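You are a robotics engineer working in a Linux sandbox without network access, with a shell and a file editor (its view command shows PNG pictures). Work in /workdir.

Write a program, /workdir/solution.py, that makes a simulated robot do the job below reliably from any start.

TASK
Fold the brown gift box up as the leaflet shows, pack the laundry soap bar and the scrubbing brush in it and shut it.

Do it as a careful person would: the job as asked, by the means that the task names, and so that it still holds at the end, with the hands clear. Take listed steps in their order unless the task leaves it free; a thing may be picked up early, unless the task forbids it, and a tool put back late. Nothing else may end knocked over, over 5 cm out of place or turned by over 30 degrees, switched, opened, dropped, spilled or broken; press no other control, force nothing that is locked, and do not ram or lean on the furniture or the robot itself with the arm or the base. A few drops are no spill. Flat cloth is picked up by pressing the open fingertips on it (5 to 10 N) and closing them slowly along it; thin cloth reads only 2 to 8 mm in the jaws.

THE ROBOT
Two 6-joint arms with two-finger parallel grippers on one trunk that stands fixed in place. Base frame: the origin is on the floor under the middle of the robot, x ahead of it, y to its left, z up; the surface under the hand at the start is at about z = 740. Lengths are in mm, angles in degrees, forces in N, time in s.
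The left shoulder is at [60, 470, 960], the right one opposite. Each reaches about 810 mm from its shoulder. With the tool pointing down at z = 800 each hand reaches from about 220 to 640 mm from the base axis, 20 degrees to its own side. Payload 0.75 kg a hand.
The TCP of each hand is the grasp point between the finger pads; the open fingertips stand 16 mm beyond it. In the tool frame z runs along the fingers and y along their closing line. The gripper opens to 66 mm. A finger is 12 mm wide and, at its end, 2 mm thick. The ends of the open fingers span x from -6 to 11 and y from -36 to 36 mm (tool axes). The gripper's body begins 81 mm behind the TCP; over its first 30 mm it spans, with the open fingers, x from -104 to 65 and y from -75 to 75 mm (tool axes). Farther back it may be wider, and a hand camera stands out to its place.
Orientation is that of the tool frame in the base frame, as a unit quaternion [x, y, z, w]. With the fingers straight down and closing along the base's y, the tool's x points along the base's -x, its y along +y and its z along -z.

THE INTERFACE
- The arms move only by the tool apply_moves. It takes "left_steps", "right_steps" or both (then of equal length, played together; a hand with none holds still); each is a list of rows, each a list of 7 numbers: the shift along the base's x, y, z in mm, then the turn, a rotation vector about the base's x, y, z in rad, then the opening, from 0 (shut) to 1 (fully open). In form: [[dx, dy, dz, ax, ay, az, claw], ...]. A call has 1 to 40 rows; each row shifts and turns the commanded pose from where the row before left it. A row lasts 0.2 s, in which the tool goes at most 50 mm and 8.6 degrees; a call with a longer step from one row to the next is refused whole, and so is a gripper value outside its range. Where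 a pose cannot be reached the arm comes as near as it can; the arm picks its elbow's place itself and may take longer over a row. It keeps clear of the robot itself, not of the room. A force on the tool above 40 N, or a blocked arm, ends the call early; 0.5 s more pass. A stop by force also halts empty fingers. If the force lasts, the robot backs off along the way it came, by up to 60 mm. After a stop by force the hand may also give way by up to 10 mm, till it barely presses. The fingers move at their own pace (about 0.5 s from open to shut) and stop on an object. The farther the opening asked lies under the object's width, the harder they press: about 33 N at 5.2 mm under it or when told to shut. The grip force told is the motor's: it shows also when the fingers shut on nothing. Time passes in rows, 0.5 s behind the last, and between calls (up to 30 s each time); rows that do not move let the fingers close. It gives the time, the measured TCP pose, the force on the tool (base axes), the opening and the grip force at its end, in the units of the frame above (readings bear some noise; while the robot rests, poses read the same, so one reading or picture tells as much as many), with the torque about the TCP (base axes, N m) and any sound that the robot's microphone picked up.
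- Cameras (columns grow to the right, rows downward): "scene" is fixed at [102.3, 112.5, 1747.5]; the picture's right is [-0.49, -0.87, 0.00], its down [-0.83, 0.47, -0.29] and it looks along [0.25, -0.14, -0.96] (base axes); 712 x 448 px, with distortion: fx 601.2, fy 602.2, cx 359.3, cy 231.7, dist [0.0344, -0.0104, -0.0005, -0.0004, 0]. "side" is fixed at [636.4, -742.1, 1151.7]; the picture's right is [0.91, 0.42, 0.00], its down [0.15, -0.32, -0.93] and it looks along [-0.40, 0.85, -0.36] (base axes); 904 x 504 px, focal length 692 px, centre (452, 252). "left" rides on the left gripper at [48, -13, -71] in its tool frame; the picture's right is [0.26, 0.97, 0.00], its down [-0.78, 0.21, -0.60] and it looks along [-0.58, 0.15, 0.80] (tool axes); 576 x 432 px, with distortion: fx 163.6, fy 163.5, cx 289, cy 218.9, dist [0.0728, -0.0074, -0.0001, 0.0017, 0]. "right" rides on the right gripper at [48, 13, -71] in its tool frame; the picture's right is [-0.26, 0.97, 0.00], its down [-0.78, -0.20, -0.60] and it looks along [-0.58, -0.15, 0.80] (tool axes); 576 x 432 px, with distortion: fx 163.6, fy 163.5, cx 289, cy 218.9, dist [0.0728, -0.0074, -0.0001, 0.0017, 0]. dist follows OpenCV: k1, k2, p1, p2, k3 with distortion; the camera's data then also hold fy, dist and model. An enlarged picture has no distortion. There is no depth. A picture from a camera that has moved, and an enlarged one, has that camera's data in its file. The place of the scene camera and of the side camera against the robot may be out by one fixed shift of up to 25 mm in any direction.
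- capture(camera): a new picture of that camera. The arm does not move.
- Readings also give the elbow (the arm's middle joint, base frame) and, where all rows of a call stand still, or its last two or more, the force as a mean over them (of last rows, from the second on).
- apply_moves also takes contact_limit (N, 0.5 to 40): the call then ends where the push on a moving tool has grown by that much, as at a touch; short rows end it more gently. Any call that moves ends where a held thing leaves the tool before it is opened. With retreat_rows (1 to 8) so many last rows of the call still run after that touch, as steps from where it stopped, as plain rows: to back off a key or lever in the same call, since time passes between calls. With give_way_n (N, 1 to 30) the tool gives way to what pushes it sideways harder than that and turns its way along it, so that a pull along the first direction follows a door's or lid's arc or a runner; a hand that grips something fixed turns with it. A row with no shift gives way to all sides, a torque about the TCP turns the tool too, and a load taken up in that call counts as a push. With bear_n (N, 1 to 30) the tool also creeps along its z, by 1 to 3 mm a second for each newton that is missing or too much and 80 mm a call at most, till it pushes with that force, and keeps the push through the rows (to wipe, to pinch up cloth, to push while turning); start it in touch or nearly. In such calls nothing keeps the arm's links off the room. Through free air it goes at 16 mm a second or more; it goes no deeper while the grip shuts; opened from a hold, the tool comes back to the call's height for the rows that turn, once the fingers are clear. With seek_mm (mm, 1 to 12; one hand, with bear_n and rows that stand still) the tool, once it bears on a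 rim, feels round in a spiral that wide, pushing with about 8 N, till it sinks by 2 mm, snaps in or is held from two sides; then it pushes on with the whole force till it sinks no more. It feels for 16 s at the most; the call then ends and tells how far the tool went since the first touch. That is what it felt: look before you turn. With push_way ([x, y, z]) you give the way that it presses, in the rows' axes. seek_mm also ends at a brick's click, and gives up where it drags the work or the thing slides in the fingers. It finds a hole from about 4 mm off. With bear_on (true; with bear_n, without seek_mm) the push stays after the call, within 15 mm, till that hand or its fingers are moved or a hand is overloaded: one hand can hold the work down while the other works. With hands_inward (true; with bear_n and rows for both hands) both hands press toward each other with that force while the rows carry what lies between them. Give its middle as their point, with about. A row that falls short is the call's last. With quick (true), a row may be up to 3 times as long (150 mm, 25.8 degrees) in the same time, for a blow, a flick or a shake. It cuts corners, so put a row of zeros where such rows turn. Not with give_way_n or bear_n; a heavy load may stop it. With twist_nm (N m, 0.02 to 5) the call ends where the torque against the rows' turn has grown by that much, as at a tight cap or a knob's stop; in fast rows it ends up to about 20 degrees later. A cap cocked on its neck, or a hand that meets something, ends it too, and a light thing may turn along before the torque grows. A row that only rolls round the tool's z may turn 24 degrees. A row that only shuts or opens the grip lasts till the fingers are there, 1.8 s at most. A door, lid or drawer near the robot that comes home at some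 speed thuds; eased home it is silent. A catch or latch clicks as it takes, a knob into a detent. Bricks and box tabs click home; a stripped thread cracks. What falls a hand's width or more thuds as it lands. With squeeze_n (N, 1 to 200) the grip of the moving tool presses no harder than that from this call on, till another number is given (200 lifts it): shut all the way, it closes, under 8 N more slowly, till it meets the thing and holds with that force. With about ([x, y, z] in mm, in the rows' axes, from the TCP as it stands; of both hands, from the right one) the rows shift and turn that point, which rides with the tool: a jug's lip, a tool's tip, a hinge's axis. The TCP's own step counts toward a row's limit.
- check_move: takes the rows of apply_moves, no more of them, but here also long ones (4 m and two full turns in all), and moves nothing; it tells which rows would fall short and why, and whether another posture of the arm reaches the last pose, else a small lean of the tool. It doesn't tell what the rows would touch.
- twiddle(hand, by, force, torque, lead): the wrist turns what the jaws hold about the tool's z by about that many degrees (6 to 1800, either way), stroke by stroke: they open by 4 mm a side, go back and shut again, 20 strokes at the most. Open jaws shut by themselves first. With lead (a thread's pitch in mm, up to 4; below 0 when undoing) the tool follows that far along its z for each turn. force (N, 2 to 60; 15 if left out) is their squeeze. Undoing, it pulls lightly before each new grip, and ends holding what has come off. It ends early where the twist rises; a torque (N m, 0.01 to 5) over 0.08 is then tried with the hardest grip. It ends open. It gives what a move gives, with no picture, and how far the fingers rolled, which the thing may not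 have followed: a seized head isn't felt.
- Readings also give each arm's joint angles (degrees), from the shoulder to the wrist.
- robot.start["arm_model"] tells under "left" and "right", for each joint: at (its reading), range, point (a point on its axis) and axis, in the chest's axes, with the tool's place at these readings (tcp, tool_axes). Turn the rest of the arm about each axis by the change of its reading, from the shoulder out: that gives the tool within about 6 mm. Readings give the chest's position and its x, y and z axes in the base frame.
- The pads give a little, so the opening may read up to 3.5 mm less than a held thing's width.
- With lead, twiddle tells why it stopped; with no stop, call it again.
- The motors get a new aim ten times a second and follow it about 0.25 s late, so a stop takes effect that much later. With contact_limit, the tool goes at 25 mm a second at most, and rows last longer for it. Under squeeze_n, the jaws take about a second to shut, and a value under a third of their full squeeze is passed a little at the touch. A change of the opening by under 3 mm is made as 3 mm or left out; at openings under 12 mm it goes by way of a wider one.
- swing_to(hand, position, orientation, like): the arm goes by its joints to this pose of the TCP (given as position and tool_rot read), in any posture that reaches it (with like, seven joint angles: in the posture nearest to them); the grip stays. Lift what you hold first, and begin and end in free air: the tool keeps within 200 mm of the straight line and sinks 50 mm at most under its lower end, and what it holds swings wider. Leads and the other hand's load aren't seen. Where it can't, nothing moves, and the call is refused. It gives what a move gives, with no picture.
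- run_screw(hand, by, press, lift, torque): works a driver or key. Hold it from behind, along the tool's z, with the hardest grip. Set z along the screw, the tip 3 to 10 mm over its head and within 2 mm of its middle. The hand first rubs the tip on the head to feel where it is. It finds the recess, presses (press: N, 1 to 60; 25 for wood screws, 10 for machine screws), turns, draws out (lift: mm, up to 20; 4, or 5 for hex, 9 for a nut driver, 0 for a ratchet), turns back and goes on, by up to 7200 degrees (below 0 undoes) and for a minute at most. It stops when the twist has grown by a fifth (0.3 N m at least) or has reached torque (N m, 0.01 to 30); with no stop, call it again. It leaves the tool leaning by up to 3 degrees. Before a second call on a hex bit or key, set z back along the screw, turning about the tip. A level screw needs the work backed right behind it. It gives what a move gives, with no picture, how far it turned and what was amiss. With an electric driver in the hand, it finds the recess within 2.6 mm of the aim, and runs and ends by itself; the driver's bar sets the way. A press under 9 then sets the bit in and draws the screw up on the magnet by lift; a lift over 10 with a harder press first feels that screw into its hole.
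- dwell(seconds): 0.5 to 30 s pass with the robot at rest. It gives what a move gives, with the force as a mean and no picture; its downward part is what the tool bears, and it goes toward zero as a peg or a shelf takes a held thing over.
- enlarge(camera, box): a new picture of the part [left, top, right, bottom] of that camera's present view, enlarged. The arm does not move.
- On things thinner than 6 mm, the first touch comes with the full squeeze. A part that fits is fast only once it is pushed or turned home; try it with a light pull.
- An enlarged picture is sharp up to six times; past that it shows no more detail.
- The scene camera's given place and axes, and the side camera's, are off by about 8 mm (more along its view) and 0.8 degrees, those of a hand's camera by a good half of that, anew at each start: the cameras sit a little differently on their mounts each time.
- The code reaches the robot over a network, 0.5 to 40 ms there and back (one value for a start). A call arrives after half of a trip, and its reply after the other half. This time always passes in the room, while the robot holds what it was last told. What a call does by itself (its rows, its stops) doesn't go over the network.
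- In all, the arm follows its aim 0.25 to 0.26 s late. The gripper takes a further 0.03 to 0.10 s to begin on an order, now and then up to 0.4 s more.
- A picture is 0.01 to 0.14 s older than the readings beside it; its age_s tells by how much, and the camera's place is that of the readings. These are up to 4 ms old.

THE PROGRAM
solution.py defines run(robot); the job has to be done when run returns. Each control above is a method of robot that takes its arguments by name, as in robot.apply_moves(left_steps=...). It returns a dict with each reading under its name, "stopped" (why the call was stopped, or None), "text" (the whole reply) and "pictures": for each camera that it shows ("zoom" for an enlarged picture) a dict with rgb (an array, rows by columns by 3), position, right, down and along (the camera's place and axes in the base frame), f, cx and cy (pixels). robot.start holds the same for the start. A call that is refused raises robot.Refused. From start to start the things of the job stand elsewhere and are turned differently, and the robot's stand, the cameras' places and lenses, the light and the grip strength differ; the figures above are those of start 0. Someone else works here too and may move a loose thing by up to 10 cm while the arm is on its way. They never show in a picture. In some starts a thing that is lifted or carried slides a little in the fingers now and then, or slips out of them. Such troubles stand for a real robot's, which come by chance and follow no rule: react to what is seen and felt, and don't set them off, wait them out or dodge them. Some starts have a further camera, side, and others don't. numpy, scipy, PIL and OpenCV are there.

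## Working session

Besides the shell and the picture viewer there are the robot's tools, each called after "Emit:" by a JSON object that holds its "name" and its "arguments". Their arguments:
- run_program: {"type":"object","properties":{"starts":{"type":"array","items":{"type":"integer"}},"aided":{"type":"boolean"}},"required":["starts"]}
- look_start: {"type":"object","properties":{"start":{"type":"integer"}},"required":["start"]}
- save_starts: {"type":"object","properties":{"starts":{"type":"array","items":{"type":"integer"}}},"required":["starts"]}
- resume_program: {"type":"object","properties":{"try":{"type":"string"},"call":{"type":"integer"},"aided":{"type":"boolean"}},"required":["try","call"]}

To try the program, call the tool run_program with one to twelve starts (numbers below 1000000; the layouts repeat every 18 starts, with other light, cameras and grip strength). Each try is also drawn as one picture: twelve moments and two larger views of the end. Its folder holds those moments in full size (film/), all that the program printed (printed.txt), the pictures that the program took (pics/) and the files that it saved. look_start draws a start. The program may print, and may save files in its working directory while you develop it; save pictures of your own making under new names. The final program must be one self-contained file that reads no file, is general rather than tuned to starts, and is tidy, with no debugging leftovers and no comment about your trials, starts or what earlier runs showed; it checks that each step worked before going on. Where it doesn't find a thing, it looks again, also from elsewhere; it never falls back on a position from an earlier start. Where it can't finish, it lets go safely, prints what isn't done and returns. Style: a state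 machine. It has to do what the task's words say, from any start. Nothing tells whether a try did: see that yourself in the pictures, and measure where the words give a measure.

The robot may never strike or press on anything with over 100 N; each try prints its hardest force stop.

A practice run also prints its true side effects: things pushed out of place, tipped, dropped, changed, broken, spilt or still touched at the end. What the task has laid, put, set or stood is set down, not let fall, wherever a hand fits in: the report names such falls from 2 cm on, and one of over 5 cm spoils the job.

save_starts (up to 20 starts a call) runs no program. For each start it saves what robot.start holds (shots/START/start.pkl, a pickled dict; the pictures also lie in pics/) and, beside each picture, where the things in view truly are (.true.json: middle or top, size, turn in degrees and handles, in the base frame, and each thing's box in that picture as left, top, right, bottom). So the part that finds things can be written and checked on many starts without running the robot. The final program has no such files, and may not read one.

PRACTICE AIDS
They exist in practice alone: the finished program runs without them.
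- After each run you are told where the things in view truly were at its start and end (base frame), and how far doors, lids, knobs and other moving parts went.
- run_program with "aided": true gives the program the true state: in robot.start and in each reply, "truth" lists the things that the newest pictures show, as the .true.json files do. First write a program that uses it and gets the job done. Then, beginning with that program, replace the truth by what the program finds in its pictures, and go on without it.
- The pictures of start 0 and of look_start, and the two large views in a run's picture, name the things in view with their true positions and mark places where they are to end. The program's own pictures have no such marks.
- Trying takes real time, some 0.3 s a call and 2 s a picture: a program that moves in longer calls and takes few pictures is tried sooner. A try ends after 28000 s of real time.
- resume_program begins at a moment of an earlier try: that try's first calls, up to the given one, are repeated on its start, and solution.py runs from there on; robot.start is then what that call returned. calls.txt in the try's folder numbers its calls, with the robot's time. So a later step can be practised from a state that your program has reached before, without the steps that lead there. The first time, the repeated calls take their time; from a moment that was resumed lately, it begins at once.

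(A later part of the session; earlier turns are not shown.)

```bash
cd /workdir; cat src/m1_model.py src/m2_rig.py
```

```text
"""Folds the gift box, packs the soap bar and the brush into it and shuts it.

Lengths are in mm, forces in N, angles in degrees unless a name says otherwise.
Box frame: origin on the table under the middle of the base, y toward the lid, z up.
"""
import functools
import heapq
import itertools
from dataclasses import dataclass, replace

import cv2
import numpy as np
from scipy.spatial.transform import Rotation

HANDS = ("left", "right")
OTHER = {"left": "right", "right": "left"}
X, Y, Z = np.eye(3)
TABLE_Z = 740.0


class Trouble(Exception):
    """A step did not go as it should; the state machine looks again and decides."""


# ---------------------------------------------------------------- small geometry

def sind(a):
    return np.sin(np.radians(a))


def cosd(a):
    return np.cos(np.radians(a))


def unit(v):
    v = np.asarray(v, float)
    return v / np.linalg.norm(v, axis=-1, keepdims=True)


def capped(v, most):
    return v * min(1.0, most / max(np.linalg.norm(v), 1e-9))


def wrap(a):
    return (a + 180.0) % 360.0 - 180.0


def from_rotvec(v):
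    return cv2.Rodrigues(np.asarray(v, float))[0]


def to_rotvec(rot):
    return Rotation.from_matrix(rot).as_rotvec()


def turn(axis, degrees):
    return from_rotvec(np.asarray(axis, float) * np.radians(degrees))


def tool_axes(z, y):
    """The tool's orientation with the fingers along z, closing as nearly as may be along y."""
    z = unit(z)
    y = unit(y - z * (y @ z))
    return np.stack([np.cross(y, z), y, z], 1)


@dataclass
class Frame:
    """A rigid transform."""
    rot: np.ndarray
    origin: np.ndarray

    def __call__(self, points):
        return np.asarray(points, float) @ self.rot.T + self.origin

    def __matmul__(self, inner):
        return Frame(self.rot @ inner.rot, self(inner.origin))

    def inverse(self):
        return Frame(self.rot.T, -self.origin @ self.rot)

    def flat(self):
        """Its place on the table as x, y and yaw."""
        return np.array([*self.origin[:2], np.degrees(np.arctan2(self.rot[1, 0], self.rot[0, 0]))])


def on_table(place):
    return Frame(turn(Z, place[2]), np.array([place[0], place[1], TABLE_Z]))


def cuboid_distance(points, low, high):
    """Signed distance from points to an upright cuboid."""
    beyond = np.maximum(np.subtract(low, points), np.subtract(points, high))
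    return np.linalg.norm(np.maximum(beyond, 0), axis=-1) + np.minimum(beyond.max(-1), 0)


# ---------------------------------------------------------------- the blank

BOARD = 2.8


@dataclass
class Panel:
    """A stiff part of the blank, as it lies flat. Its crease runs across `out`, `at` from the middle."""
    parent: str
    out: np.ndarray
    at: float
    outline: np.ndarray

    @property
    def length(self):
        return (self.outline @ self.out[:2]).max() - self.at


def make_panels():
    def both_halves(half):
        return np.array(half + [(-x, y) for x, y in half[::-1]], float)

    panels = {
        "base": Panel("", Y, 0.0, both_halves([(91.5, -76.5), (91.5, 76.5)])),
        "front wall": Panel("base", -Y, 76.5, both_halves([(93, -133.3), (93, -76.5)])),
        "wall top": Panel("front wall", -Y, 133.3, both_halves([(89.5, -140.2), (89.5, -133.3)])),
        "inner wall": Panel("wall top", -Y, 140.2, both_halves([(86, -196.2), (89, -140.2)])),
        "back wall": Panel("base", Y, 76.5, both_halves([(92, 76.5), (92, 133.8)])),
        "lid": Panel("back wall", Y, 133.8, both_halves([(88, 133.8), (88, 276.8)])),
        "lid flap": Panel("lid", Y, 276.8, both_halves([(83, 276.8), (83, 312), (70.5, 326)])),
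    }
    side = np.array([(91.5, -74.6), (148.8, -74.6), (148.8, 74.6), (91.5, 74.6)])
    ear = np.array([(95, 73.2), (147.3, 73.2), (147.3, 113), (137.5, 133), (95, 133)])
    wing = np.array([(87, 140.2), (107, 147), (118, 159), (128, 175), (135.6, 194.2), (135.6, 251), (87, 270)])
    for name, s in (("left", -1), ("right", 1)):
        panels[f"{name} side"] = Panel("base", s * X, 91.5, side * (s, 1))
        panels[f"{name} front ear"] = Panel(f"{name} side", -Y, 73.2, ear * (s, -1))
        panels[f"{name} back ear"] = Panel(f"{name} side", Y, 73.2, ear * (s, 1))
        panels[f"{name} lid wing"] = Panel("lid", s * X, 87.0, wing * (s, 1))
    return panels


PANELS = make_panels()
CREASES = [name for name in PANELS if name != "base"]
SIDES = ["left side", "right side"]
EARS = ["left front ear", "right front ear", "left back ear", "right back ear"]
WINGS = ["left lid wing", "right lid wing"]
ROLL = ["front wall", "wall top", "inner wall"]
LID = ["back wall", "lid", "lid flap", *WINGS]


def crease_axis(name):
    """A point on a panel's crease and the direction about which it folds up, on the flat blank."""
    panel = PANELS[name]
    return panel.out * panel.at + Z * BOARD / 2, np.cross(panel.out, Z)


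def panel_frames(angles):
    """Where each panel of the flat blank goes, in the box frame, at these crease angles."""
    frames = {"base": Frame(np.eye(3), np.zeros(3))}
    for name in CREASES:
        point, axis = crease_axis(name)
        rot = turn(axis, angles.get(name, 0.0))
        frames[name] = frames[PANELS[name].parent] @ Frame(rot, point - rot @ point)
    return frames


def box_distance(points, angles, skip=()):
    """Distance from points in the box frame to the nearest panel."""
    nearest = np.full(points.shape[:-1], np.inf)
    for name, frame in panel_frames(angles).items():
        if name not in skip:
            outline = PANELS[name].outline
            local = (points - frame.origin) @ frame.rot
            nearest = np.minimum(nearest, cuboid_distance(local, [*outline.min(0), 0], [*outline.max(0), BOARD]))
    return nearest


# ---------------------------------------------------------------- the arms

SHOULDER = {"left": np.array([60.0, 470.0, 960.0]), "right": np.array([60.0, -470.0, 960.0])}
MIRROR = {"left": -1, "right": 1}
UPPER_ARM, FOREARM, WRIST_TO_TCP, ELBOW_OFFSET = 305.94, 300.0, 199.8, 11.31
JOINT_STIFFNESS = np.array([78.0, 260.0, 210.0, 55.0, 110.0, 20.0])  # N m per rad
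JAW = 66.0
TIP = np.array([2.5, 0.0, 16.0])
TRUNK_RADIUS = 85.0
PLATFORM = ([-400, -590, 780], [172, 590, 843])


def arm_forward(hand, q):
    """The TCP's position, the tool's orientation and the Jacobian (m, rad) at six joint angles."""
    s, shoulder = MIRROR[hand], SHOULDER[hand]
    waist = turn(Z, s * q[0])
    elbow = shoulder + waist @ turn(Y, q[1] + ELBOW_OFFSET)[:, 2] * UPPER_ARM
    forearm = waist @ turn(Y, q[1] + q[2])
    wrist = elbow + forearm[:, 2] * FOREARM
    rolled = forearm @ turn(Z, s * q[3])
    rot = rolled @ turn(Y, q[4]) @ turn(Z, s * q[5])
    tcp = wrist + rot[:, 2] * WRIST_TO_TCP
    axes = np.array([s * Z, waist[:, 1], waist[:, 1], s * forearm[:, 2], rolled[:, 1], s * rot[:, 2]])
    levers = (tcp - np.array([shoulder, shoulder, elbow, wrist, wrist, wrist])) / 1000
    return tcp, rot, np.hstack([np.cross(axes, levers), axes]).T


def arm_inverse(hand, tcp, rot):
    """Joint angles, the stretch from shoulder to wrist, the wrist and the elbow, for arrays of poses."""
    s = MIRROR[hand]
    wrist = tcp - rot[..., 2] * WRIST_TO_TCP
    w = wrist - SHOULDER[hand]
    stretch = np.linalg.norm(w, axis=-1)
    d = np.clip(stretch, 50, UPPER_ARM + FOREARM - 0.1)
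    azimuth = np.arctan2(w[..., 1], w[..., 0])
    slope = np.arctan2(np.hypot(w[..., 0], w[..., 1]), w[..., 2])
    upper = slope - np.arccos((UPPER_ARM ** 2 + d ** 2 - FOREARM ** 2) / (2 * UPPER_ARM * d))
    fore = slope + np.arccos((FOREARM ** 2 + d ** 2 - UPPER_ARM ** 2) / (2 * FOREARM * d))
    ca, sa, cf, sf = np.cos(azimuth), np.sin(azimuth), np.cos(fore), np.sin(fore)
    axes = np.stack([np.stack(row, -1) for row in
                     ((ca * cf, sa * cf, -sf), (-sa, ca, 0 * ca), (ca * sf, sa * sf, cf))], -2)
    m = axes @ rot
    upper = upper - np.radians(ELBOW_OFFSET)
    q = np.stack([s * azimuth, upper, fore - upper, s * np.arctan2(m[..., 1, 2], m[..., 0, 2]),
                  np.arccos(np.clip(m[..., 2, 2], -1, 1)), s * np.arctan2(m[..., 2, 1], -m[..., 2, 0])], -1)
    return np.degrees(q), stretch, wrist, wrist - axes[..., 2, :] * FOREARM


# The corners of a fingertip, from the middle of its pad, and the edges that run from them toward the hand.
FINGER_CORNERS = np.array([(x, y, 0.0) for x in (-6, 6) for y in (0, 2)])
FINGER_EDGES = np.array([(x, y, -1.0) for x in (-0.34, 0.34) for y in (0.1, 0.45)])

# The hand as spheres (x, y, z, radius) in the tool frame. A finger's y counts from its pad's tip.
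FINGER_BALLS = np.array([(2, 4.5, -2, 9), (-4, 9, -20, 11), (7, 9, -20, 11), (-13, 15, -46, 14), (15, 15, -46, 14),
                         (0, 17, -66, 18)], float)
BODY_BALLS = np.array([*[(x, y, -88, 18) for x in (-9, 9) for y in (-63, -32, 32, 63)], (0, 0, -90, 24),
                       (48, 0, -86, 19), (-18, 0, -116, 34), (-60, 0, -122, 18), (-86, 0, -116, 26),
                       (-104, 0, -106, 26), (0, 0, -155, 36), (0, 0, -200, 38)], float)
FOREARM_BALLS = np.linspace(0.17, 1, 6)
HAND_RADII = np.concatenate([FINGER_BALLS[:, 3], FINGER_BALLS[:, 3], BODY_BALLS[:, 3]])
ARM_RADII = np.concatenate([HAND_RADII, np.full(len(FOREARM_BALLS), 36.0)])
FINGER_COUNT = 2 * len(FINGER_BALLS)


def hand_balls(tcp, rot, width):
    """The centres of the hand's spheres for arrays of poses and openings."""
    side = np.concatenate([np.ones(len(FINGER_BALLS)), -np.ones(len(FINGER_BALLS)), np.zeros(len(BODY_BALLS))])
    local = np.concatenate([FINGER_BALLS[:, :3], FINGER_BALLS[:, :3] * (1, -1, 1), BODY_BALLS[:, :3]])
    local = local + np.multiply.outer(np.multiply.outer(np.asarray(width) / 2, side), Y)
    return local @ np.swapaxes(rot, -1, -2) + tcp[..., None, :]


def arm_balls(hand, tcp, rot, width):
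    """The centres of the spheres of the hand and the forearm."""
    _, _, wrist, elbow = arm_inverse(hand, tcp, rot)
    forearm = wrist[..., None, :] + (elbow - wrist)[..., None, :] * FOREARM_BALLS[:, None]
    return np.concatenate([hand_balls(tcp, rot, width), forearm], -2)


def arm_gap(one, others):
    """The least gap between one arm's spheres (any number of poses) and each of the other arm's poses."""
    a = one.reshape(-1, 3).astype(np.float32) - np.float32([400, 0, 800])
    b = others.astype(np.float32) - np.float32([400, 0, 800])
    square = (b * b).sum(-1)[..., None] + (a * a).sum(-1) - 2 * b @ a.T
    gaps = np.sqrt(np.maximum(square, 0)) - np.resize(ARM_RADII, len(a)).astype(np.float32)
    return (gaps.min(-1) - ARM_RADII).min(-1)


# ---------------------------------------------------------------- moving the arms

@dataclass
class Pose:
    """A pose of the tool with its opening."""
    tcp: np.ndarray
    rot: np.ndarray
    width: float

    def seen_from(self, frame):
        return Pose(frame(self.tcp), frame.rot @ self.rot, self.width)

    def shifted(self, by):
        return Pose(self.tcp + by, self.rot, self.width)

    def opened(self, width):
        return Pose(self.tcp, self.rot, width)

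    def tip(self, finger=0):
        """The tip of the finger on the tool's +y (1) or -y (-1) side, or the point between the tips."""
        return self.tcp + self.rot @ (TIP + Y * finger * self.width / 2)


def tip_at(point, rot, width=0.0, finger=0):
    """The pose that puts a fingertip at a point."""
    return Pose(point - rot @ (TIP + Y * finger * width / 2), rot, width)


def swung(pose, finger, axis, degrees):
    """The pose turned about one of its fingertips."""
    return tip_at(pose.tip(finger), turn(axis, degrees) @ pose.rot, pose.width, finger)


class Rig:
    """The robot's two arms. `aim` is where each tool would rest now if nothing touched it."""

    def __init__(self, robot):
        self.robot = robot
        self.reply = robot.start
        self.heard = ""
        self.aim = {hand: self.pose(hand) for hand in HANDS}

    def take(self, reply):
        if "left_position" in reply:
            self.reply = reply
            self.heard += reply["text"]
        return reply

    def pose(self, hand):
        rot = Rotation.from_quat(self.reply[f"{hand}_tool_rot"]).as_matrix()
        width = float(np.clip(self.reply[f"{hand}_width"], 0, JAW))
        return Pose(np.array(self.reply[f"{hand}_position"], float), rot, width)

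    def joints(self, hand):
        return np.delete(self.reply[f"{hand}_joint angles"], 2)

    def effort(self, hand):
        """The force with which the tool pushes."""
        return -np.array(self.reply[f"{hand}_force"], float)

    def moment(self, hand):
        return np.array(self.reply[f"{hand}_moment"], float)

    def rows_to(self, hand, poses, step, angle):
        rows, last = [], self.aim[hand]
        for pose in poses:
            shift, spin = pose.tcp - last.tcp, to_rotvec(pose.rot @ last.rot.T)
            count = int(np.ceil(max(np.linalg.norm(shift) / step, np.degrees(np.linalg.norm(spin)) / angle, 1e-6)))
            rows += [[*map(float, shift / count), *map(float, spin / count), float(pose.width / JAW)]] * count
            last = pose
        self.aim[hand] = last
        return rows

    def move(self, paths, step=40.0, angle=8.0, **options):
        """Takes the hands through their lists of poses, together."""
        rows = {hand: self.rows_to(hand, poses, step, angle) for hand, poses in paths.items()}
        count = max(map(len, rows.values()))
        for hand in rows:
            rows[hand] += [[0.0] * 6 + [rows[hand][-1][6]]] * (count - len(rows[hand]))
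        for first in range(0, count, 40):
            steps = {f"{hand}_steps": part[first:first + 40] for hand, part in rows.items()}
            reply = self.take(self.robot.apply_moves(**steps, **options))
            if reply["stopped"]:
                for hand in HANDS:
                    self.aim[hand] = self.loaded_pose(hand)
                raise Trouble(reply["stopped"])

    def go(self, hand, *poses, **options):
        self.move({hand: poses}, **options)

    def settle(self, *hands, within=1.5, tries=2):
        """Makes up for the sag and friction of the joints, in free air."""
        for _ in range(tries):
            goals = {hand: self.aim[hand] for hand in hands
                     if np.linalg.norm(self.aim[hand].tcp - self.pose(hand).tcp) > within}
            if not goals:
                return
            for hand in goals:
                self.aim[hand] = self.pose(hand)
            self.move({hand: [goal] for hand, goal in goals.items()})

    def sprung(self, hand, pose, force):
        """The aim at which the soft arm pushes with that much more force than it does at `pose`."""
        jacobian = arm_forward(hand, self.joints(hand))[2]
        give = jacobian @ (jacobian[:3].T @ force / JOINT_STIFFNESS)
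        return Pose(pose.tcp + 1000 * give[:3], from_rotvec(give[3:]) @ pose.rot, pose.width)

    def loaded_pose(self, hand):
        """The aim as the force reading tells it."""
        return self.sprung(hand, self.pose(hand).opened(self.aim[hand].width), self.effort(hand))

    def push(self, hand, force, shift=0.0, **options):
        self.go(hand, self.sprung(hand, self.aim[hand], force).shifted(shift), **options)

    def lag_force(self, hand, goal):
        """How much harder the arm would have to push to get its TCP to a goal."""
        jacobian = arm_forward(hand, self.joints(hand))[2][:3]
        return np.linalg.solve(1000 * jacobian @ (jacobian / JOINT_STIFFNESS).T, goal.tcp - self.pose(hand).tcp)

    def follow(self, hand, path, most=8.0, step=12.0, note=None):
        """Goes through pairs of a pose and the force expected there, and pushes up to `most` harder where it lags."""
        extra = np.zeros(3)
        for pose, force in path:
            self.go(hand, self.sprung(hand, pose, force + extra), step=step)
            extra = capped(extra + 0.6 * self.lag_force(hand, pose), most)
            if note: note(f"lag {np.round(pose.tcp - self.pose(hand).tcp)}")

    def hold_force(self, hand, force, tries=2, within=2.5):
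        """Brings the push of a tool that is stuck on something to this force."""
        for _ in range(tries):
            error = force - self.effort(hand)
            if np.linalg.norm(error) < within:
                return
            self.push(hand, 0.7 * error)

    def press_on(self, hand, pose, force):
        """Comes down to a pose in which a fingertip touches something firm, and presses with this force."""
        self.go(hand, pose.shifted(Z * 9), step=25)
        self.settle(hand)
        self.go(hand, pose.shifted(-Z * 2), self.sprung(hand, pose.shifted(-Z * 2), -14 * Z), step=5)
        self.hold_force(hand, force, tries=4, within=3.5)

    def picture(self, camera):
        return self.take(self.robot.capture(camera=camera))["pictures"][camera]
```

```bash
cd /workdir; cat src/m3_plan.py src/m5_skills.py
```

```text
# ---------------------------------------------------------------- planning

SIZES = {"soap bar": np.array([105.0, 48.0, 28.0]), "brush": np.array([100.0, 44.0, 31.0])}
LOW_JOINTS = np.array([-170.0, -95.0, 8.0, -160.0, 16.0, -162.0])
HIGH_JOINTS = np.array([170.0, 66.0, 165.0, 160.0, 120.0, 162.0])
LONGEST_STRETCH = 585.0
HOVER = 90.0
EASY, BEARABLE = 3.0, 4.0  # costs of plans
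PARKED = {"left": np.array([12.0, -25.0, 115.0, 0.0, 80.0, 0.0]), "right": np.array([12.0, -25.0, 115.0, 0.0, 80.0, 0.0])}


@dataclass
class World:
    """What is known of the room. The x of `edge` and of `leaflet` points away from the robot."""
    box: Frame
    edge: Frame
    leaflet: Frame
    things: dict
    angles: dict

    def distance(self, points, skip=()):
        """Distance from points to the robot's platform and trunk, the leaflet and the loose things."""
        nearest = np.minimum(cuboid_distance(points, *PLATFORM), np.hypot(points[..., 0], points[..., 1]) - TRUNK_RADIUS)
        local = self.leaflet.inverse()(points)
        nearest = np.minimum(nearest, np.maximum(0.3 * local[..., 2] - 0.95 * local[..., 0], abs(local[..., 1]) - 260))
        for name, frame in self.things.items():
            if name not in skip:
                size = SIZES[name]
                nearest = np.minimum(nearest, cuboid_distance(frame.inverse()(points), size * (-0.5, -0.5, 0),
                                                              size * (0.5, 0.5, 1)))
        return nearest


@dataclass
class Way:
    """One way in which a hand may do its part of a step, as key poses in the box frame."""
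    cost: float
    keys: list
    style: object = None


class Choice:
    """Ways with equally many key poses, less those that would run into the table or the box."""

    def __init__(self, ways, stages, touched=()):
        tcp = np.array([[key.tcp for key in way.keys] for way in ways])
        rot = np.array([[key.rot for key in way.keys] for way in ways])
        width = np.array([[key.width for key in way.keys] for way in ways])
        balls = hand_balls(tcp, rot, width)
        fingers, body = balls[..., :FINGER_COUNT, :], balls[..., FINGER_COUNT:, :]
        room = (body[..., 2] - HAND_RADII[FINGER_COUNT:]).min((1, 2)) - 8
        for key, angles in stages:
            room = np.minimum(room, (box_distance(body[:, key], angles) - HAND_RADII[FINGER_COUNT:]).min(1) - 8)
            room = np.minimum(room, (box_distance(fingers[:, key], angles, touched) - HAND_RADII[:FINGER_COUNT]).min(1))
        keep = np.flatnonzero(room > 0)
        self.ways = [ways[i] for i in keep]
        self.tcp, self.rot, self.width = tcp[keep], rot[keep], width[keep]
        self.cost = np.array([way.cost for way in self.ways]) + np.maximum(0, 1 - room[keep] / 6)

    def within_reach(self, hand, world, touched=()):
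        """The numbers of the ways that this arm can go, with their costs and the arm's spheres."""
        tcp, rot = world.box(self.tcp), world.box.rot @ self.rot
        q, stretch, _, _ = arm_inverse(hand, tcp, rot)
        slack = np.minimum(q - LOW_JOINTS, HIGH_JOINTS - q).min((1, 2))
        stretch = stretch.max(1)
        smooth = abs(np.diff(q, axis=1)).max((1, 2)) < 120
        found = np.flatnonzero((slack > 0) & (stretch < LONGEST_STRETCH) & smooth)
        balls = arm_balls(hand, tcp[found], rot[found], self.width[found])
        room = (world.distance(balls, touched) - ARM_RADII).min((1, 2))
        cost = (self.cost[found] + np.maximum(0, 1 - slack[found] / 15) + np.maximum(0, stretch[found] - 545) / 40
                + np.maximum(0, 1 - room / 30))
        free = room > 8
        return found[free], cost[free], balls[free]


@functools.cache
def tool_turns(leans, azimuths, rolls):
    """Orientations of the tool that point down, upright or leaning, each with its lean."""
    return [(lean, tool_axes(turn(Z, azimuth) @ (sind(lean), 0, -cosd(lean)), Y) @ turn(Z, roll))
            for lean in leans for azimuth in range(0, 360, azimuths if lean else 360) for roll in range(0, 360, rolls)]


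def anchor_ways(spots, leans=(0, 15, 28, 40), azimuths=30, rolls=45):
    """Shut fingers that press on one of these spots."""
    return [Way((lean / 35) ** 2, [tip_at(spot + Z * (HOVER - 20), rot), tip_at(spot, rot)], spot)
            for spot in spots for lean, rot in tool_turns(leans, azimuths, rolls)]


@dataclass
class Plan:
    """Which hand works in which way, and how the other one holds the box meanwhile."""
    cost: float
    hand: str
    way: Way
    anchor: Way = None


def best_plan(step, world, enough=0.0):
    """The cheapest plan for a step, or the first whose cost is low enough, or None."""
    best = None
    for hand in HANDS:
        numbers, costs, balls = step.work.within_reach(hand, world, step.touched)
        if len(numbers) and step.anchors:
            holds, hold_costs, hold_balls = step.anchors.within_reach(OTHER[hand], world, step.touched)
            spots = np.array([step.anchors.ways[i].style for i in holds]).reshape(-1, 3)
            hold_costs = hold_costs + np.where(world.edge.inverse()(world.box(spots))[:, 0] > 25, 0, np.inf)
        for i in np.argsort(costs)[:12]:
            way = step.work.ways[numbers[i]]
            bound = best.cost if best else 12.0
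            if costs[i] >= bound or not step.allows(way, world):
                continue
            if not step.anchors:
                best = Plan(costs[i], hand, way)
                continue
            totals = costs[i] + hold_costs + step.anchor_cost(way, spots)
            order = np.argsort(totals)
            for first in range(0, len(order), 60):
                some = order[first:first + 60]
                if totals[some[0]] >= bound:
                    break
                gaps = arm_gap(balls[i], hold_balls[some]).min(1)
                paid = np.where(gaps > 12, totals[some] + np.maximum(0, 45 - gaps) / 15, np.inf)
                if paid.min() < bound:
                    bound = paid.min()
                    best = Plan(bound, hand, way, step.anchors.ways[holds[some[paid.argmin()]]])
            if best and best.cost <= enough:
                return best
    return best


def plan_cost(step, world):
    plan = best_plan(step, world, enough=1.2)
    return max(1.0, plan.cost) if plan and plan.cost < BEARABLE else 2 * BEARABLE


def joint_line(hand, start, end, count):
    """Poses along a straight line between two sets of joint angles and openings."""
    return [Pose(*arm_forward(hand, q)[:2], q[6]) for q in np.linspace(start, end, count)]


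def posture(hand, pose):
    return np.append(arm_inverse(hand, pose.tcp, pose.rot)[0], pose.width)


def find_route(world, starts, goals):
    """Pairs of postures through which both arms get from their starts to their goals without touching anything."""
    stops = {}
    for hand in HANDS:
        raised = [pose.shifted(Z * 110) for pose in (starts[hand], goals[hand])]
        stops[hand] = [posture(hand, starts[hand]), posture(hand, goals[hand]), np.append(PARKED[hand], goals[hand].width)]
        stops[hand] += [posture(hand, pose) for pose in raised if arm_inverse(hand, pose.tcp, pose.rot)[1] < 600]

    @functools.cache
    def sweep(hand, a, b):
        poses = joint_line(hand, stops[hand][a], stops[hand][b], 16)
        balls = np.array([arm_balls(hand, pose.tcp, pose.rot, pose.width) for pose in poses])
        room = np.minimum(world.distance(balls), box_distance(world.box.inverse()(balls), world.angles))
        return balls, (np.minimum(room, balls[..., 2] - TABLE_Z) - ARM_RADII).min(1)

    def is_free(here, there):
        (left, left_room), (right, right_room) = (sweep(hand, a, b) for hand, a, b in zip(HANDS, here, there))
        between = np.array([arm_gap(one, other[None])[0] for one, other in zip(left, right)])
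        return all(room.min() > min(30, room[0] - 4, room[-1] - 4) and room[1:-1].min() > min(8, room[0] - 4)
                   for room in (left_room, right_room, between))

    def duration(here, there):
        return 15 + max(abs(stops[hand][a] - stops[hand][b])[:6].max() for hand, a, b in zip(HANDS, here, there))

    pairs = list(itertools.product(*(range(len(stops[hand])) for hand in HANDS)))
    queue, reached = [(0.0, [(0, 0)])], set()
    while queue:
        time, route = heapq.heappop(queue)
        if route[-1] in reached or (len(route) > 1 and not is_free(*route[-2:])):
            continue
        if route[-1] == (1, 1):
            return [{hand: stops[hand][i] for hand, i in zip(HANDS, pair)} for pair in route]
        reached.add(route[-1])
        for pair in pairs:
            heapq.heappush(queue, (time + duration(route[-1], pair), route + [pair]))
    raise Trouble("no free way for the arms")


def travel(rig, world, goals):
    """Takes the hands through free air to their goals. A hand without a goal stays, or comes back."""
    route = find_route(world, rig.aim, {**rig.aim, **goals})
    paths = {hand: [] for hand in HANDS}
    for here, there in zip(route, route[1:]):
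        count = 1
        for hand in HANDS:
            poses = joint_line(hand, here[hand], there[hand], 9)
            for a, b in zip(poses, poses[1:]):
                spin = np.degrees(np.linalg.norm(to_rotvec(b.rot @ a.rot.T)))
                count = max(count, 8 * np.linalg.norm(b.tcp - a.tcp) / 42, 8 * spin / 7.8)
        for hand in HANDS:
            paths[hand] += joint_line(hand, here[hand], there[hand], int(count) + 2)[1:]
    rig.move(paths, step=49.0, angle=8.5)


# ---------------------------------------------------------------- the steps of folding

ANCHOR_PRESS = 27.0
SIDEWAYS = (-34, -22, -10, 0, 10, 22, 34)


@dataclass
class Hinge:
    """A crease that lies on the table, with the length of board beyond it."""
    out: np.ndarray
    at: float
    length: float

    @property
    def along(self):
        return np.cross(Z, self.out)

    @property
    def axis(self):
        return np.cross(self.out, Z)

    def radial(self, angle):
        return self.out * cosd(angle) + Z * sind(angle)

    def point(self, angle, radius, offset):
        return self.out * self.at + self.along * offset + Z * BOARD / 2 + self.radial(angle) * radius

    def facing(self, finger, lean, sideways):
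        """The tool's orientation with that finger's pad facing the crease, leaning back from it and sideways."""
        return turn(self.out, sideways) @ tool_axes(-self.out * sind(lean) - Z * cosd(lean), self.out * finger)


def hinge_of(name):
    return Hinge(PANELS[name].out, PANELS[name].at, PANELS[name].length)


def edge_of(name, angles):
    """The middle of a panel's outer edge."""
    panel = PANELS[name]
    return panel_frames(angles)[name](panel.out * (panel.at + panel.length))


def grid(xs, ys):
    return [np.array([x, y, BOARD]) for x in xs for y in ys]


class Step:
    """Something that one hand does to the box, mostly while the other hand pins the blank to the table."""
    touched = ()
    anchors = None
    push = 5.0
    result = {}

    def allows(self, way, world):
        return True

    def anchor_cost(self, way, spots):
        """An anchor off the line of the push lets the blank swing round."""
        torque = self.push * abs(spots @ self.hinge.along - way.style.offset) / 1000
        return np.where(torque < 0.75, (torque / 0.45) ** 2, np.inf)

    def pin(self, job, plan, preload):
        """Presses the other hand's shut fingers on the blank, braced against the coming push."""
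        rig, hand = job.rig, OTHER[plan.hand]
        box = job.seen[hand]
        rig.press_on(hand, plan.anchor.keys[-1].seen_from(box), box.rot @ preload - ANCHOR_PRESS * Z)

    def unpin(self, job, plan):
        rig, hand = job.rig, OTHER[plan.hand]
        here = rig.pose(hand).opened(0)
        rig.go(hand, here, step=15)
        rig.go(hand, here.shifted(Z * 20), step=5)
        rig.go(hand, plan.anchor.keys[0].seen_from(job.seen[hand]), step=25)


@dataclass
class Grip:
    """How the working finger stands to a crease."""
    finger: int
    offset: float
    rot: np.ndarray
    lean: float = 0.0


class Nick(Step):
    """Bends a flat panel for the first time, so that its edge stays off the table.

    One finger presses on the board behind the crease, the other pinches the panel's edge, and the hand tips over.
    """
    BEND = 33.0
    FIRST_LEAN = 6.0
    PRESS = 27.0
    SQUEEZE = 14.0

    def __init__(self, name, angles, offsets):
        self.name, self.hinge, self.touched = name, hinge_of(name), [name, PANELS[name].parent]
        self.result = {name: 12.0}
        hinge, ways = self.hinge, []
        for offset, finger, sideways in itertools.product(offsets, (1, -1), SIDEWAYS):
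            grip = Grip(finger, offset, hinge.facing(finger, self.FIRST_LEAN, sideways))
            landed = tip_at(hinge.point(0, (hinge.length + JAW) / 2 + 0.7, offset) - Z * BOARD / 2, grip.rot, JAW, finger)
            level = swung(landed, finger, hinge.axis, self.FIRST_LEAN - 2.5)
            bent = [swung(level, -finger, hinge.axis, a) for a in (self.BEND / 2, self.BEND)]
            ways.append(Way((sideways / 22) ** 2 + abs(offset) / 200, [landed.shifted(Z * HOVER), landed, *bent], grip))
        self.work = Choice(ways, [(1, angles), (3, {**angles, name: self.BEND})], self.touched)

    def allows(self, way, world):
        return world.edge.inverse()(world.box(way.keys[1].tip(way.style.finger)))[0] > 15

    def perform(self, job, plan):
        rig, hand, finger = job.rig, plan.hand, plan.way.style.finger
        box = job.seen[hand]
        axis, inward = box.rot @ self.hinge.axis, -box.rot @ self.hinge.out
        landing = plan.way.keys[1].seen_from(box)
        for _ in range(3):
            rig.press_on(hand, landing, -20 * Z)
            self.level(job, plan, axis)
            rig.push(hand, inward * 4)
            rig.go(hand, rig.aim[hand].opened(0), squeeze_n=self.SQUEEZE)
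            pinch = rig.pose(hand)
            job.note(f"pinched {pinch.width:.1f}")
            if not self.hinge.length - 20 < pinch.width < self.hinge.length - 1:
                break
            # The inner finger stands on the panel itself; the outer one has found the edge.
            self.let_go(rig, hand, finger)
            landing = tip_at(pinch.tip(finger) - inward * 3.5, turn(axis, -2) @ pinch.rot, JAW, finger)
        else:
            raise Trouble(f"no pinch across the crease of the {self.name}")
        for bend in (6, 7, 7, 7, 6):
            if rig.pose(hand).width < self.hinge.length - 8:
                break
            pinch = swung(rig.aim[hand].opened(rig.pose(hand).width), -finger, axis, bend)
            rig.go(hand, rig.sprung(hand, pinch, -0.6 * Z * (self.PRESS + rig.effort(hand)[2])).opened(0), angle=2.5)
            job.note(f"bent {rig.pose(hand).width:.1f}")
        self.let_go(rig, hand, finger)
        rig.go(hand, rig.aim[hand].shifted(Z * 45), step=25)

    def let_go(self, rig, hand, finger):
        """Eases the grip and the press, and opens fully only when the inner finger is off the board."""
        here = rig.pose(hand)
        eased = tip_at(here.tip(-finger), here.rot, min(JAW, here.width + 5), -finger)
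        rig.go(hand, eased, eased.shifted(Z * 12), step=14, squeeze_n=200)
        rig.go(hand, tip_at(here.tip(-finger) + Z * 14, here.rot, JAW, -finger))

    def level(self, job, plan, axis):
        """Tips the pressing hand until the inner finger bears the load and the outer one just clears the table."""
        rig, hand, finger = job.rig, plan.hand, plan.way.style.finger
        floor = None
        for _ in range(18):
            press = -rig.effort(hand)[2]
            balance = np.clip(rig.moment(hand) @ axis / max(press, 10) / (JAW / 2000), -1, 1)
            outer = rig.pose(hand).tip(finger)[2]
            if balance > -0.25:
                floor = outer
            job.note(f"level out {outer:.2f} bal {balance:.2f}")
            if floor is None:
                stride = -1.2
            elif balance > -0.65:
                stride = 1.2 if balance > 0.5 else 0.5
            elif outer - floor > 0.6:
                stride = 0.2 - (outer - floor)
            else:
                return
            tipped = swung(rig.aim[hand], finger * balance, axis, stride)
            rig.go(hand, rig.sprung(hand, tipped, Z * 0.5 * (press - self.PRESS)))
        raise Trouble("the fingers did not come level")


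class Fold(Step):
    """Gets a finger under a panel's raised edge and bends it over, so far that it stands when it has sprung back."""
    OPENING = 30.0
    TOE_IN = 6.0
    DEPTH = 11.0
    push = 7.0

    def __init__(self, name, angles, offsets, spots, top=165.0, press=29.0):
        self.name, self.top, self.press = name, top, press
        self.result = {name: 0.57 * top - 7.5}
        self.result.update({ear: -35.0 for ear in EARS if PANELS[ear].parent == name})
        self.hinge, self.touched = self.crease(angles)
        self.start = np.clip(np.degrees(np.arcsin(self.edge_height(angles) / self.hinge.length)), 4, 70)
        bends, ways = np.linspace(45, top, 4), []
        for offset, finger, lean, sideways in itertools.product(offsets, (1, -1), (16, 24, 32), SIDEWAYS):
            grip = Grip(finger, offset, self.hinge.facing(finger, lean, sideways), lean)
            outside = self.on_arc(grip, self.start).shifted(self.hinge.out * 20)
            keys = [outside.shifted(Z * HOVER), outside, *(self.on_arc(grip, a) for a in bends)]
            ways.append(Way((sideways / 34) ** 2 + ((lean - 24) / 14) ** 2, keys, grip))
        stages = [{**angles, name: a} for a in bends]
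        self.work = Choice(ways, [(1, angles), *enumerate(stages, 2)], self.touched)
        self.anchors = Choice(anchor_ways(lying(spots, angles)), [(1, stage) for stage in stages[1:]])

    def crease(self, angles):
        return hinge_of(self.name), [self.name]

    def edge_height(self, angles):
        return min(edge_of(self.name, angles)[2], self.hinge.length)

    def on_arc(self, grip, angle):
        """While the panel is low its edge rests on the pad; then the fingertip bears on its face."""
        slope = max(90 - grip.lean - self.TOE_IN, angle)
        edge = self.hinge.point(angle, self.hinge.length, grip.offset)
        depth = min(self.DEPTH, (edge[2] - 4) / sind(slope)) if angle < 90 else self.DEPTH
        return tip_at(edge - self.hinge.radial(slope) * depth, grip.rot, self.OPENING, grip.finger)

    def force_at(self, angle):
        """Across the panel to bend it, and toward the crease to keep the hold while the panel is low."""
        return self.hinge.radial(angle + 90) * 300 / self.hinge.length - self.hinge.radial(angle) * np.interp(angle, (15, 80), (7, 0))

    def sweep(self, job, plan, angles):
        box = job.seen[plan.hand]
        path = [(self.on_arc(plan.way.style, a).seen_from(box), box.rot @ self.force_at(a)) for a in angles]
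        job.rig.follow(plan.hand, path, most=6, note=job.note)

    def perform(self, job, plan):
        rig, hand, box = job.rig, plan.hand, job.seen[plan.hand]
        self.pin(job, plan, self.hinge.out * 4)
        rig.go(hand, plan.way.keys[1].shifted(Z * 2).seen_from(box), step=25)
        rig.settle(hand)
        reach = min(self.top, 150)
        self.sweep(job, plan, [self.start, *np.linspace(self.start + 12, reach, int((reach - self.start) / 22) + 1)])
        if self.press:
            for share in (0.6, 0.85, 1, 1):
                rig.hold_force(hand, box.rot @ self.hinge.radial(self.top + 85) * self.press * share, tries=1)
                job.note("press")
        back = [self.on_arc(plan.way.style, a).seen_from(box) for a in np.linspace(reach, reach / 2 + 5, 4)]
        rig.go(hand, *back, back[-1].shifted(Z * 45 + box.rot @ self.hinge.out * 15), step=20)
        self.unpin(job, plan)


class RaiseFront(Fold):
    """Lifts the front wall, with the wall top and the inner wall on it, until it stands against the sides."""

    def __init__(self, angles):
        spots = grid((-55, -25, 0, 25, 55), (-10, 20, 45))
        super().__init__("front wall", angles, (-20, 0, 20), spots, top=92.0, press=0.0)

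    def crease(self, angles):
        reach = np.linalg.norm(edge_of("inner wall", angles)[1:] + (76.5, 0))
        return Hinge(-Y, 76.5, reach), ROLL

    def edge_height(self, angles):
        return min(edge_of("inner wall", angles)[2], self.hinge.length)


class TuckEar(Step):
    """Sweeps an ear round until it nearly lies against its side, so that it stays turned in.

    A push on the ear's top edge would tip the side over at first, so the sweep begins low, with the fingertip.
    """
    RADIUS = 44.0
    TOP = 55.8
    LAST = 168.0

    def __init__(self, name, angles):
        side = PANELS[name].parent
        self.name, self.touched, self.result = name, [name, side], {name: 88.0}
        self.up, self.away = PANELS[side].out, PANELS[name].out
        self.frame = functools.cache(lambda a: panel_frames({side: angles[side] + np.interp(a, (60, 140), (2, -6)), name: a})[name])
        self.start, ways = angles[name] - 17, []
        normals = np.array([self.frame(a).rot[:, 2] for a in (5, 55)])
        inside = self.frame(min(0, angles[name])).inverse()
        for (lean, rot), finger in itertools.product(tool_turns((10, 19, 28), 30, 20), (1, -1)):
            low = (FINGER_EDGES * (1, finger, 1) @ rot.T @ normals.T).max() < 0.04 or self.start > 30
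            if low and finger * rot[:, 1] @ normals[0] < -0.6:
                grip = Grip(finger, 0.0, rot)
                first, *rest = (self.on_arc(grip, a) for a in (self.start, 45, 90, 130, self.LAST))
                if min(inside(first.tip(-finger) - rot[:, 2] * above)[2] for above in (0, 38)) > 12:
                    ways.append(Way((lean / 26) ** 2, [first.shifted(Z * 75), first, *rest], grip))
        self.work = Choice(ways, [(key, {**angles, side: 80}) for key in range(1, 6)], self.touched)
        spots = lying(grid(-self.up[0] * np.array([0, 25, 50]), (-105, -50, -25, 0, 25, 50, 105)), angles)
        self.anchors = Choice(anchor_ways(spots), [(1, angles), (1, {**angles, name: 90})])

    def on_arc(self, grip, angle):
        """The pose in which the finger just touches the ear at this angle."""
        frame, height = self.frame(angle), np.interp(angle, (60, 120), (17, 38))
        rot = (frame.rot.T @ grip.rot) * (1, grip.finger, 1)
        tips, edges = FINGER_CORNERS @ rot.T, FINGER_EDGES @ rot.T
        tops = tips + edges * ((self.TOP - height - tips @ self.up) / (edges @ self.up))[:, None]
        radius = self.RADIUS - np.interp(angle, (60, 120), (0, 1)) * (tops @ self.away).mean()
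        tip = self.up * (91.5 + height) + self.away * (73.2 + radius) - Z * max(tips[:, 2].max(), tops[:, 2].max())
        return tip_at(frame(tip), grip.rot, np.interp(angle, (0, 60, 115, 150), (JAW, 40, 40, 14)), grip.finger)

    def anchor_cost(self, way, spots):
        return (np.linalg.norm(spots - self.up * 91.5 - self.away * 73.2, axis=1) / 220) ** 2 + (abs(spots[:, 1]) > 76)

    def perform(self, job, plan):
        rig, hand, grip, box = job.rig, plan.hand, plan.way.style, job.seen[plan.hand]
        self.pin(job, plan, np.zeros(3))
        rig.go(hand, plan.way.keys[1].seen_from(box), step=25)
        angles = np.linspace(self.start, self.LAST, int((self.LAST - self.start) / 28) + 2)[1:]
        path = [(self.on_arc(grip, a).seen_from(box), box.rot @ self.frame(a).rot[:, 2] * 3) for a in (*angles, self.LAST)]
        rig.follow(hand, path, most=4, note=job.note)
        back = [self.on_arc(grip, a).seen_from(box) for a in (140, 115, 95)]
        rig.go(hand, *back, back[-1].shifted(Z * 65), step=20)
        self.unpin(job, plan)


class RollOver(Step):
    """Rolls the inner wall over the front ears with one finger while the other finger backs the front wall."""
    RADIUS = 42.0
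    touched = ROLL
    push = 8.0
    result = dict.fromkeys(ROLL, 90.0)

    def __init__(self, angles):
        self.name, self.hinge = "inner wall", hinge_of("front wall")
        self.edge, ways = edge_of("inner wall", angles), []
        for offset, finger, sideways in itertools.product((-35, 0, 35), (1, -1), SIDEWAYS[1:-1]):
            grip = Grip(finger, offset, self.hinge.facing(finger, 25, sideways), sideways)
            first = tip_at(self.edge + self.hinge.along * offset - Y * 18 - Z * 20, grip.rot, 40, -finger)
            keys = [first.shifted(Z * 60), first, *(self.on_arc(grip, a) for a in (0, 60, 120, 175))]
            ways.append(Way((sideways / 22) ** 2 + (offset / 45) ** 2, keys, grip))
        stages = [{**angles, "front wall": 90, "wall top": a / 2, "inner wall": a / 2} for a in (0, 60, 90, 120, 175)]
        self.work = Choice(ways, [(1, angles), (3, stages[1]), (4, stages[3]), (5, stages[4])], ROLL)
        spots = lying(grid((-55, -25, 0, 25, 55), (20, 45, 100, 120)), angles)
        self.anchors = Choice(anchor_ways(spots), [(1, stage) for stage in stages])

    def anchor_cost(self, way, spots):
        return super().anchor_cost(way, spots) + np.interp(spots[:, 1], (20, 76, 100), (0, 0.5, 2))

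    def on_arc(self, grip, angle):
        """The leading fingertip bears on the inner wall; past the level, the other one bears on the front wall."""
        lean = np.interp(angle, (100, 170), (25, 0))
        inward = np.interp(angle, (0, 90, 180), (-1.4, 3, 8.3)) + self.RADIUS * sind(angle)
        tip = self.hinge.point(90, self.hinge.length + self.RADIUS * cosd(angle) + 3 * sind(angle), grip.offset) + Y * inward
        width = 40 + angle / 9 if angle < 100 else (inward + 1.4) / cosd(lean)
        return tip_at(tip, self.hinge.facing(grip.finger, lean, grip.lean), width, -grip.finger)

    def perform(self, job, plan):
        rig, hand, grip, box = job.rig, plan.hand, plan.way.style, job.seen[plan.hand]
        self.pin(job, plan, -Y * 4)
        first, upright = plan.way.keys[1], self.on_arc(grip, 0)
        rig.go(hand, first.seen_from(box), step=25)
        path = [(upright.shifted((first.tcp - upright.tcp) * (1, 0.5, 0.25)), Y * 3), (upright, Y * 4)]
        for a in (20, 45, 70, 90, 105, 120, 135, 150, 165):
            force = self.hinge.radial(180 + a) * 8 if a < 100 else Y * 5 - Z * 8 * sind(a)
            path.append((self.on_arc(grip, a), force))
        rig.follow(hand, [(pose.seen_from(box), box.rot @ force) for pose, force in path], most=10, note=job.note)
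        job.roll_experiment(self, plan)
        self.unpin(job, plan)


def lying(spots, angles):
    """Those spots that lie well within a panel that is flat on the table."""
    frames = panel_frames(angles)
    flat = [PANELS[name].outline for name, frame in frames.items() if frame.rot[2, 2] > cosd(4)]
    return [spot for spot in spots if any(cuboid_distance(spot[:2], o.min(0), o.max(0)) < -8 for o in flat)]
```

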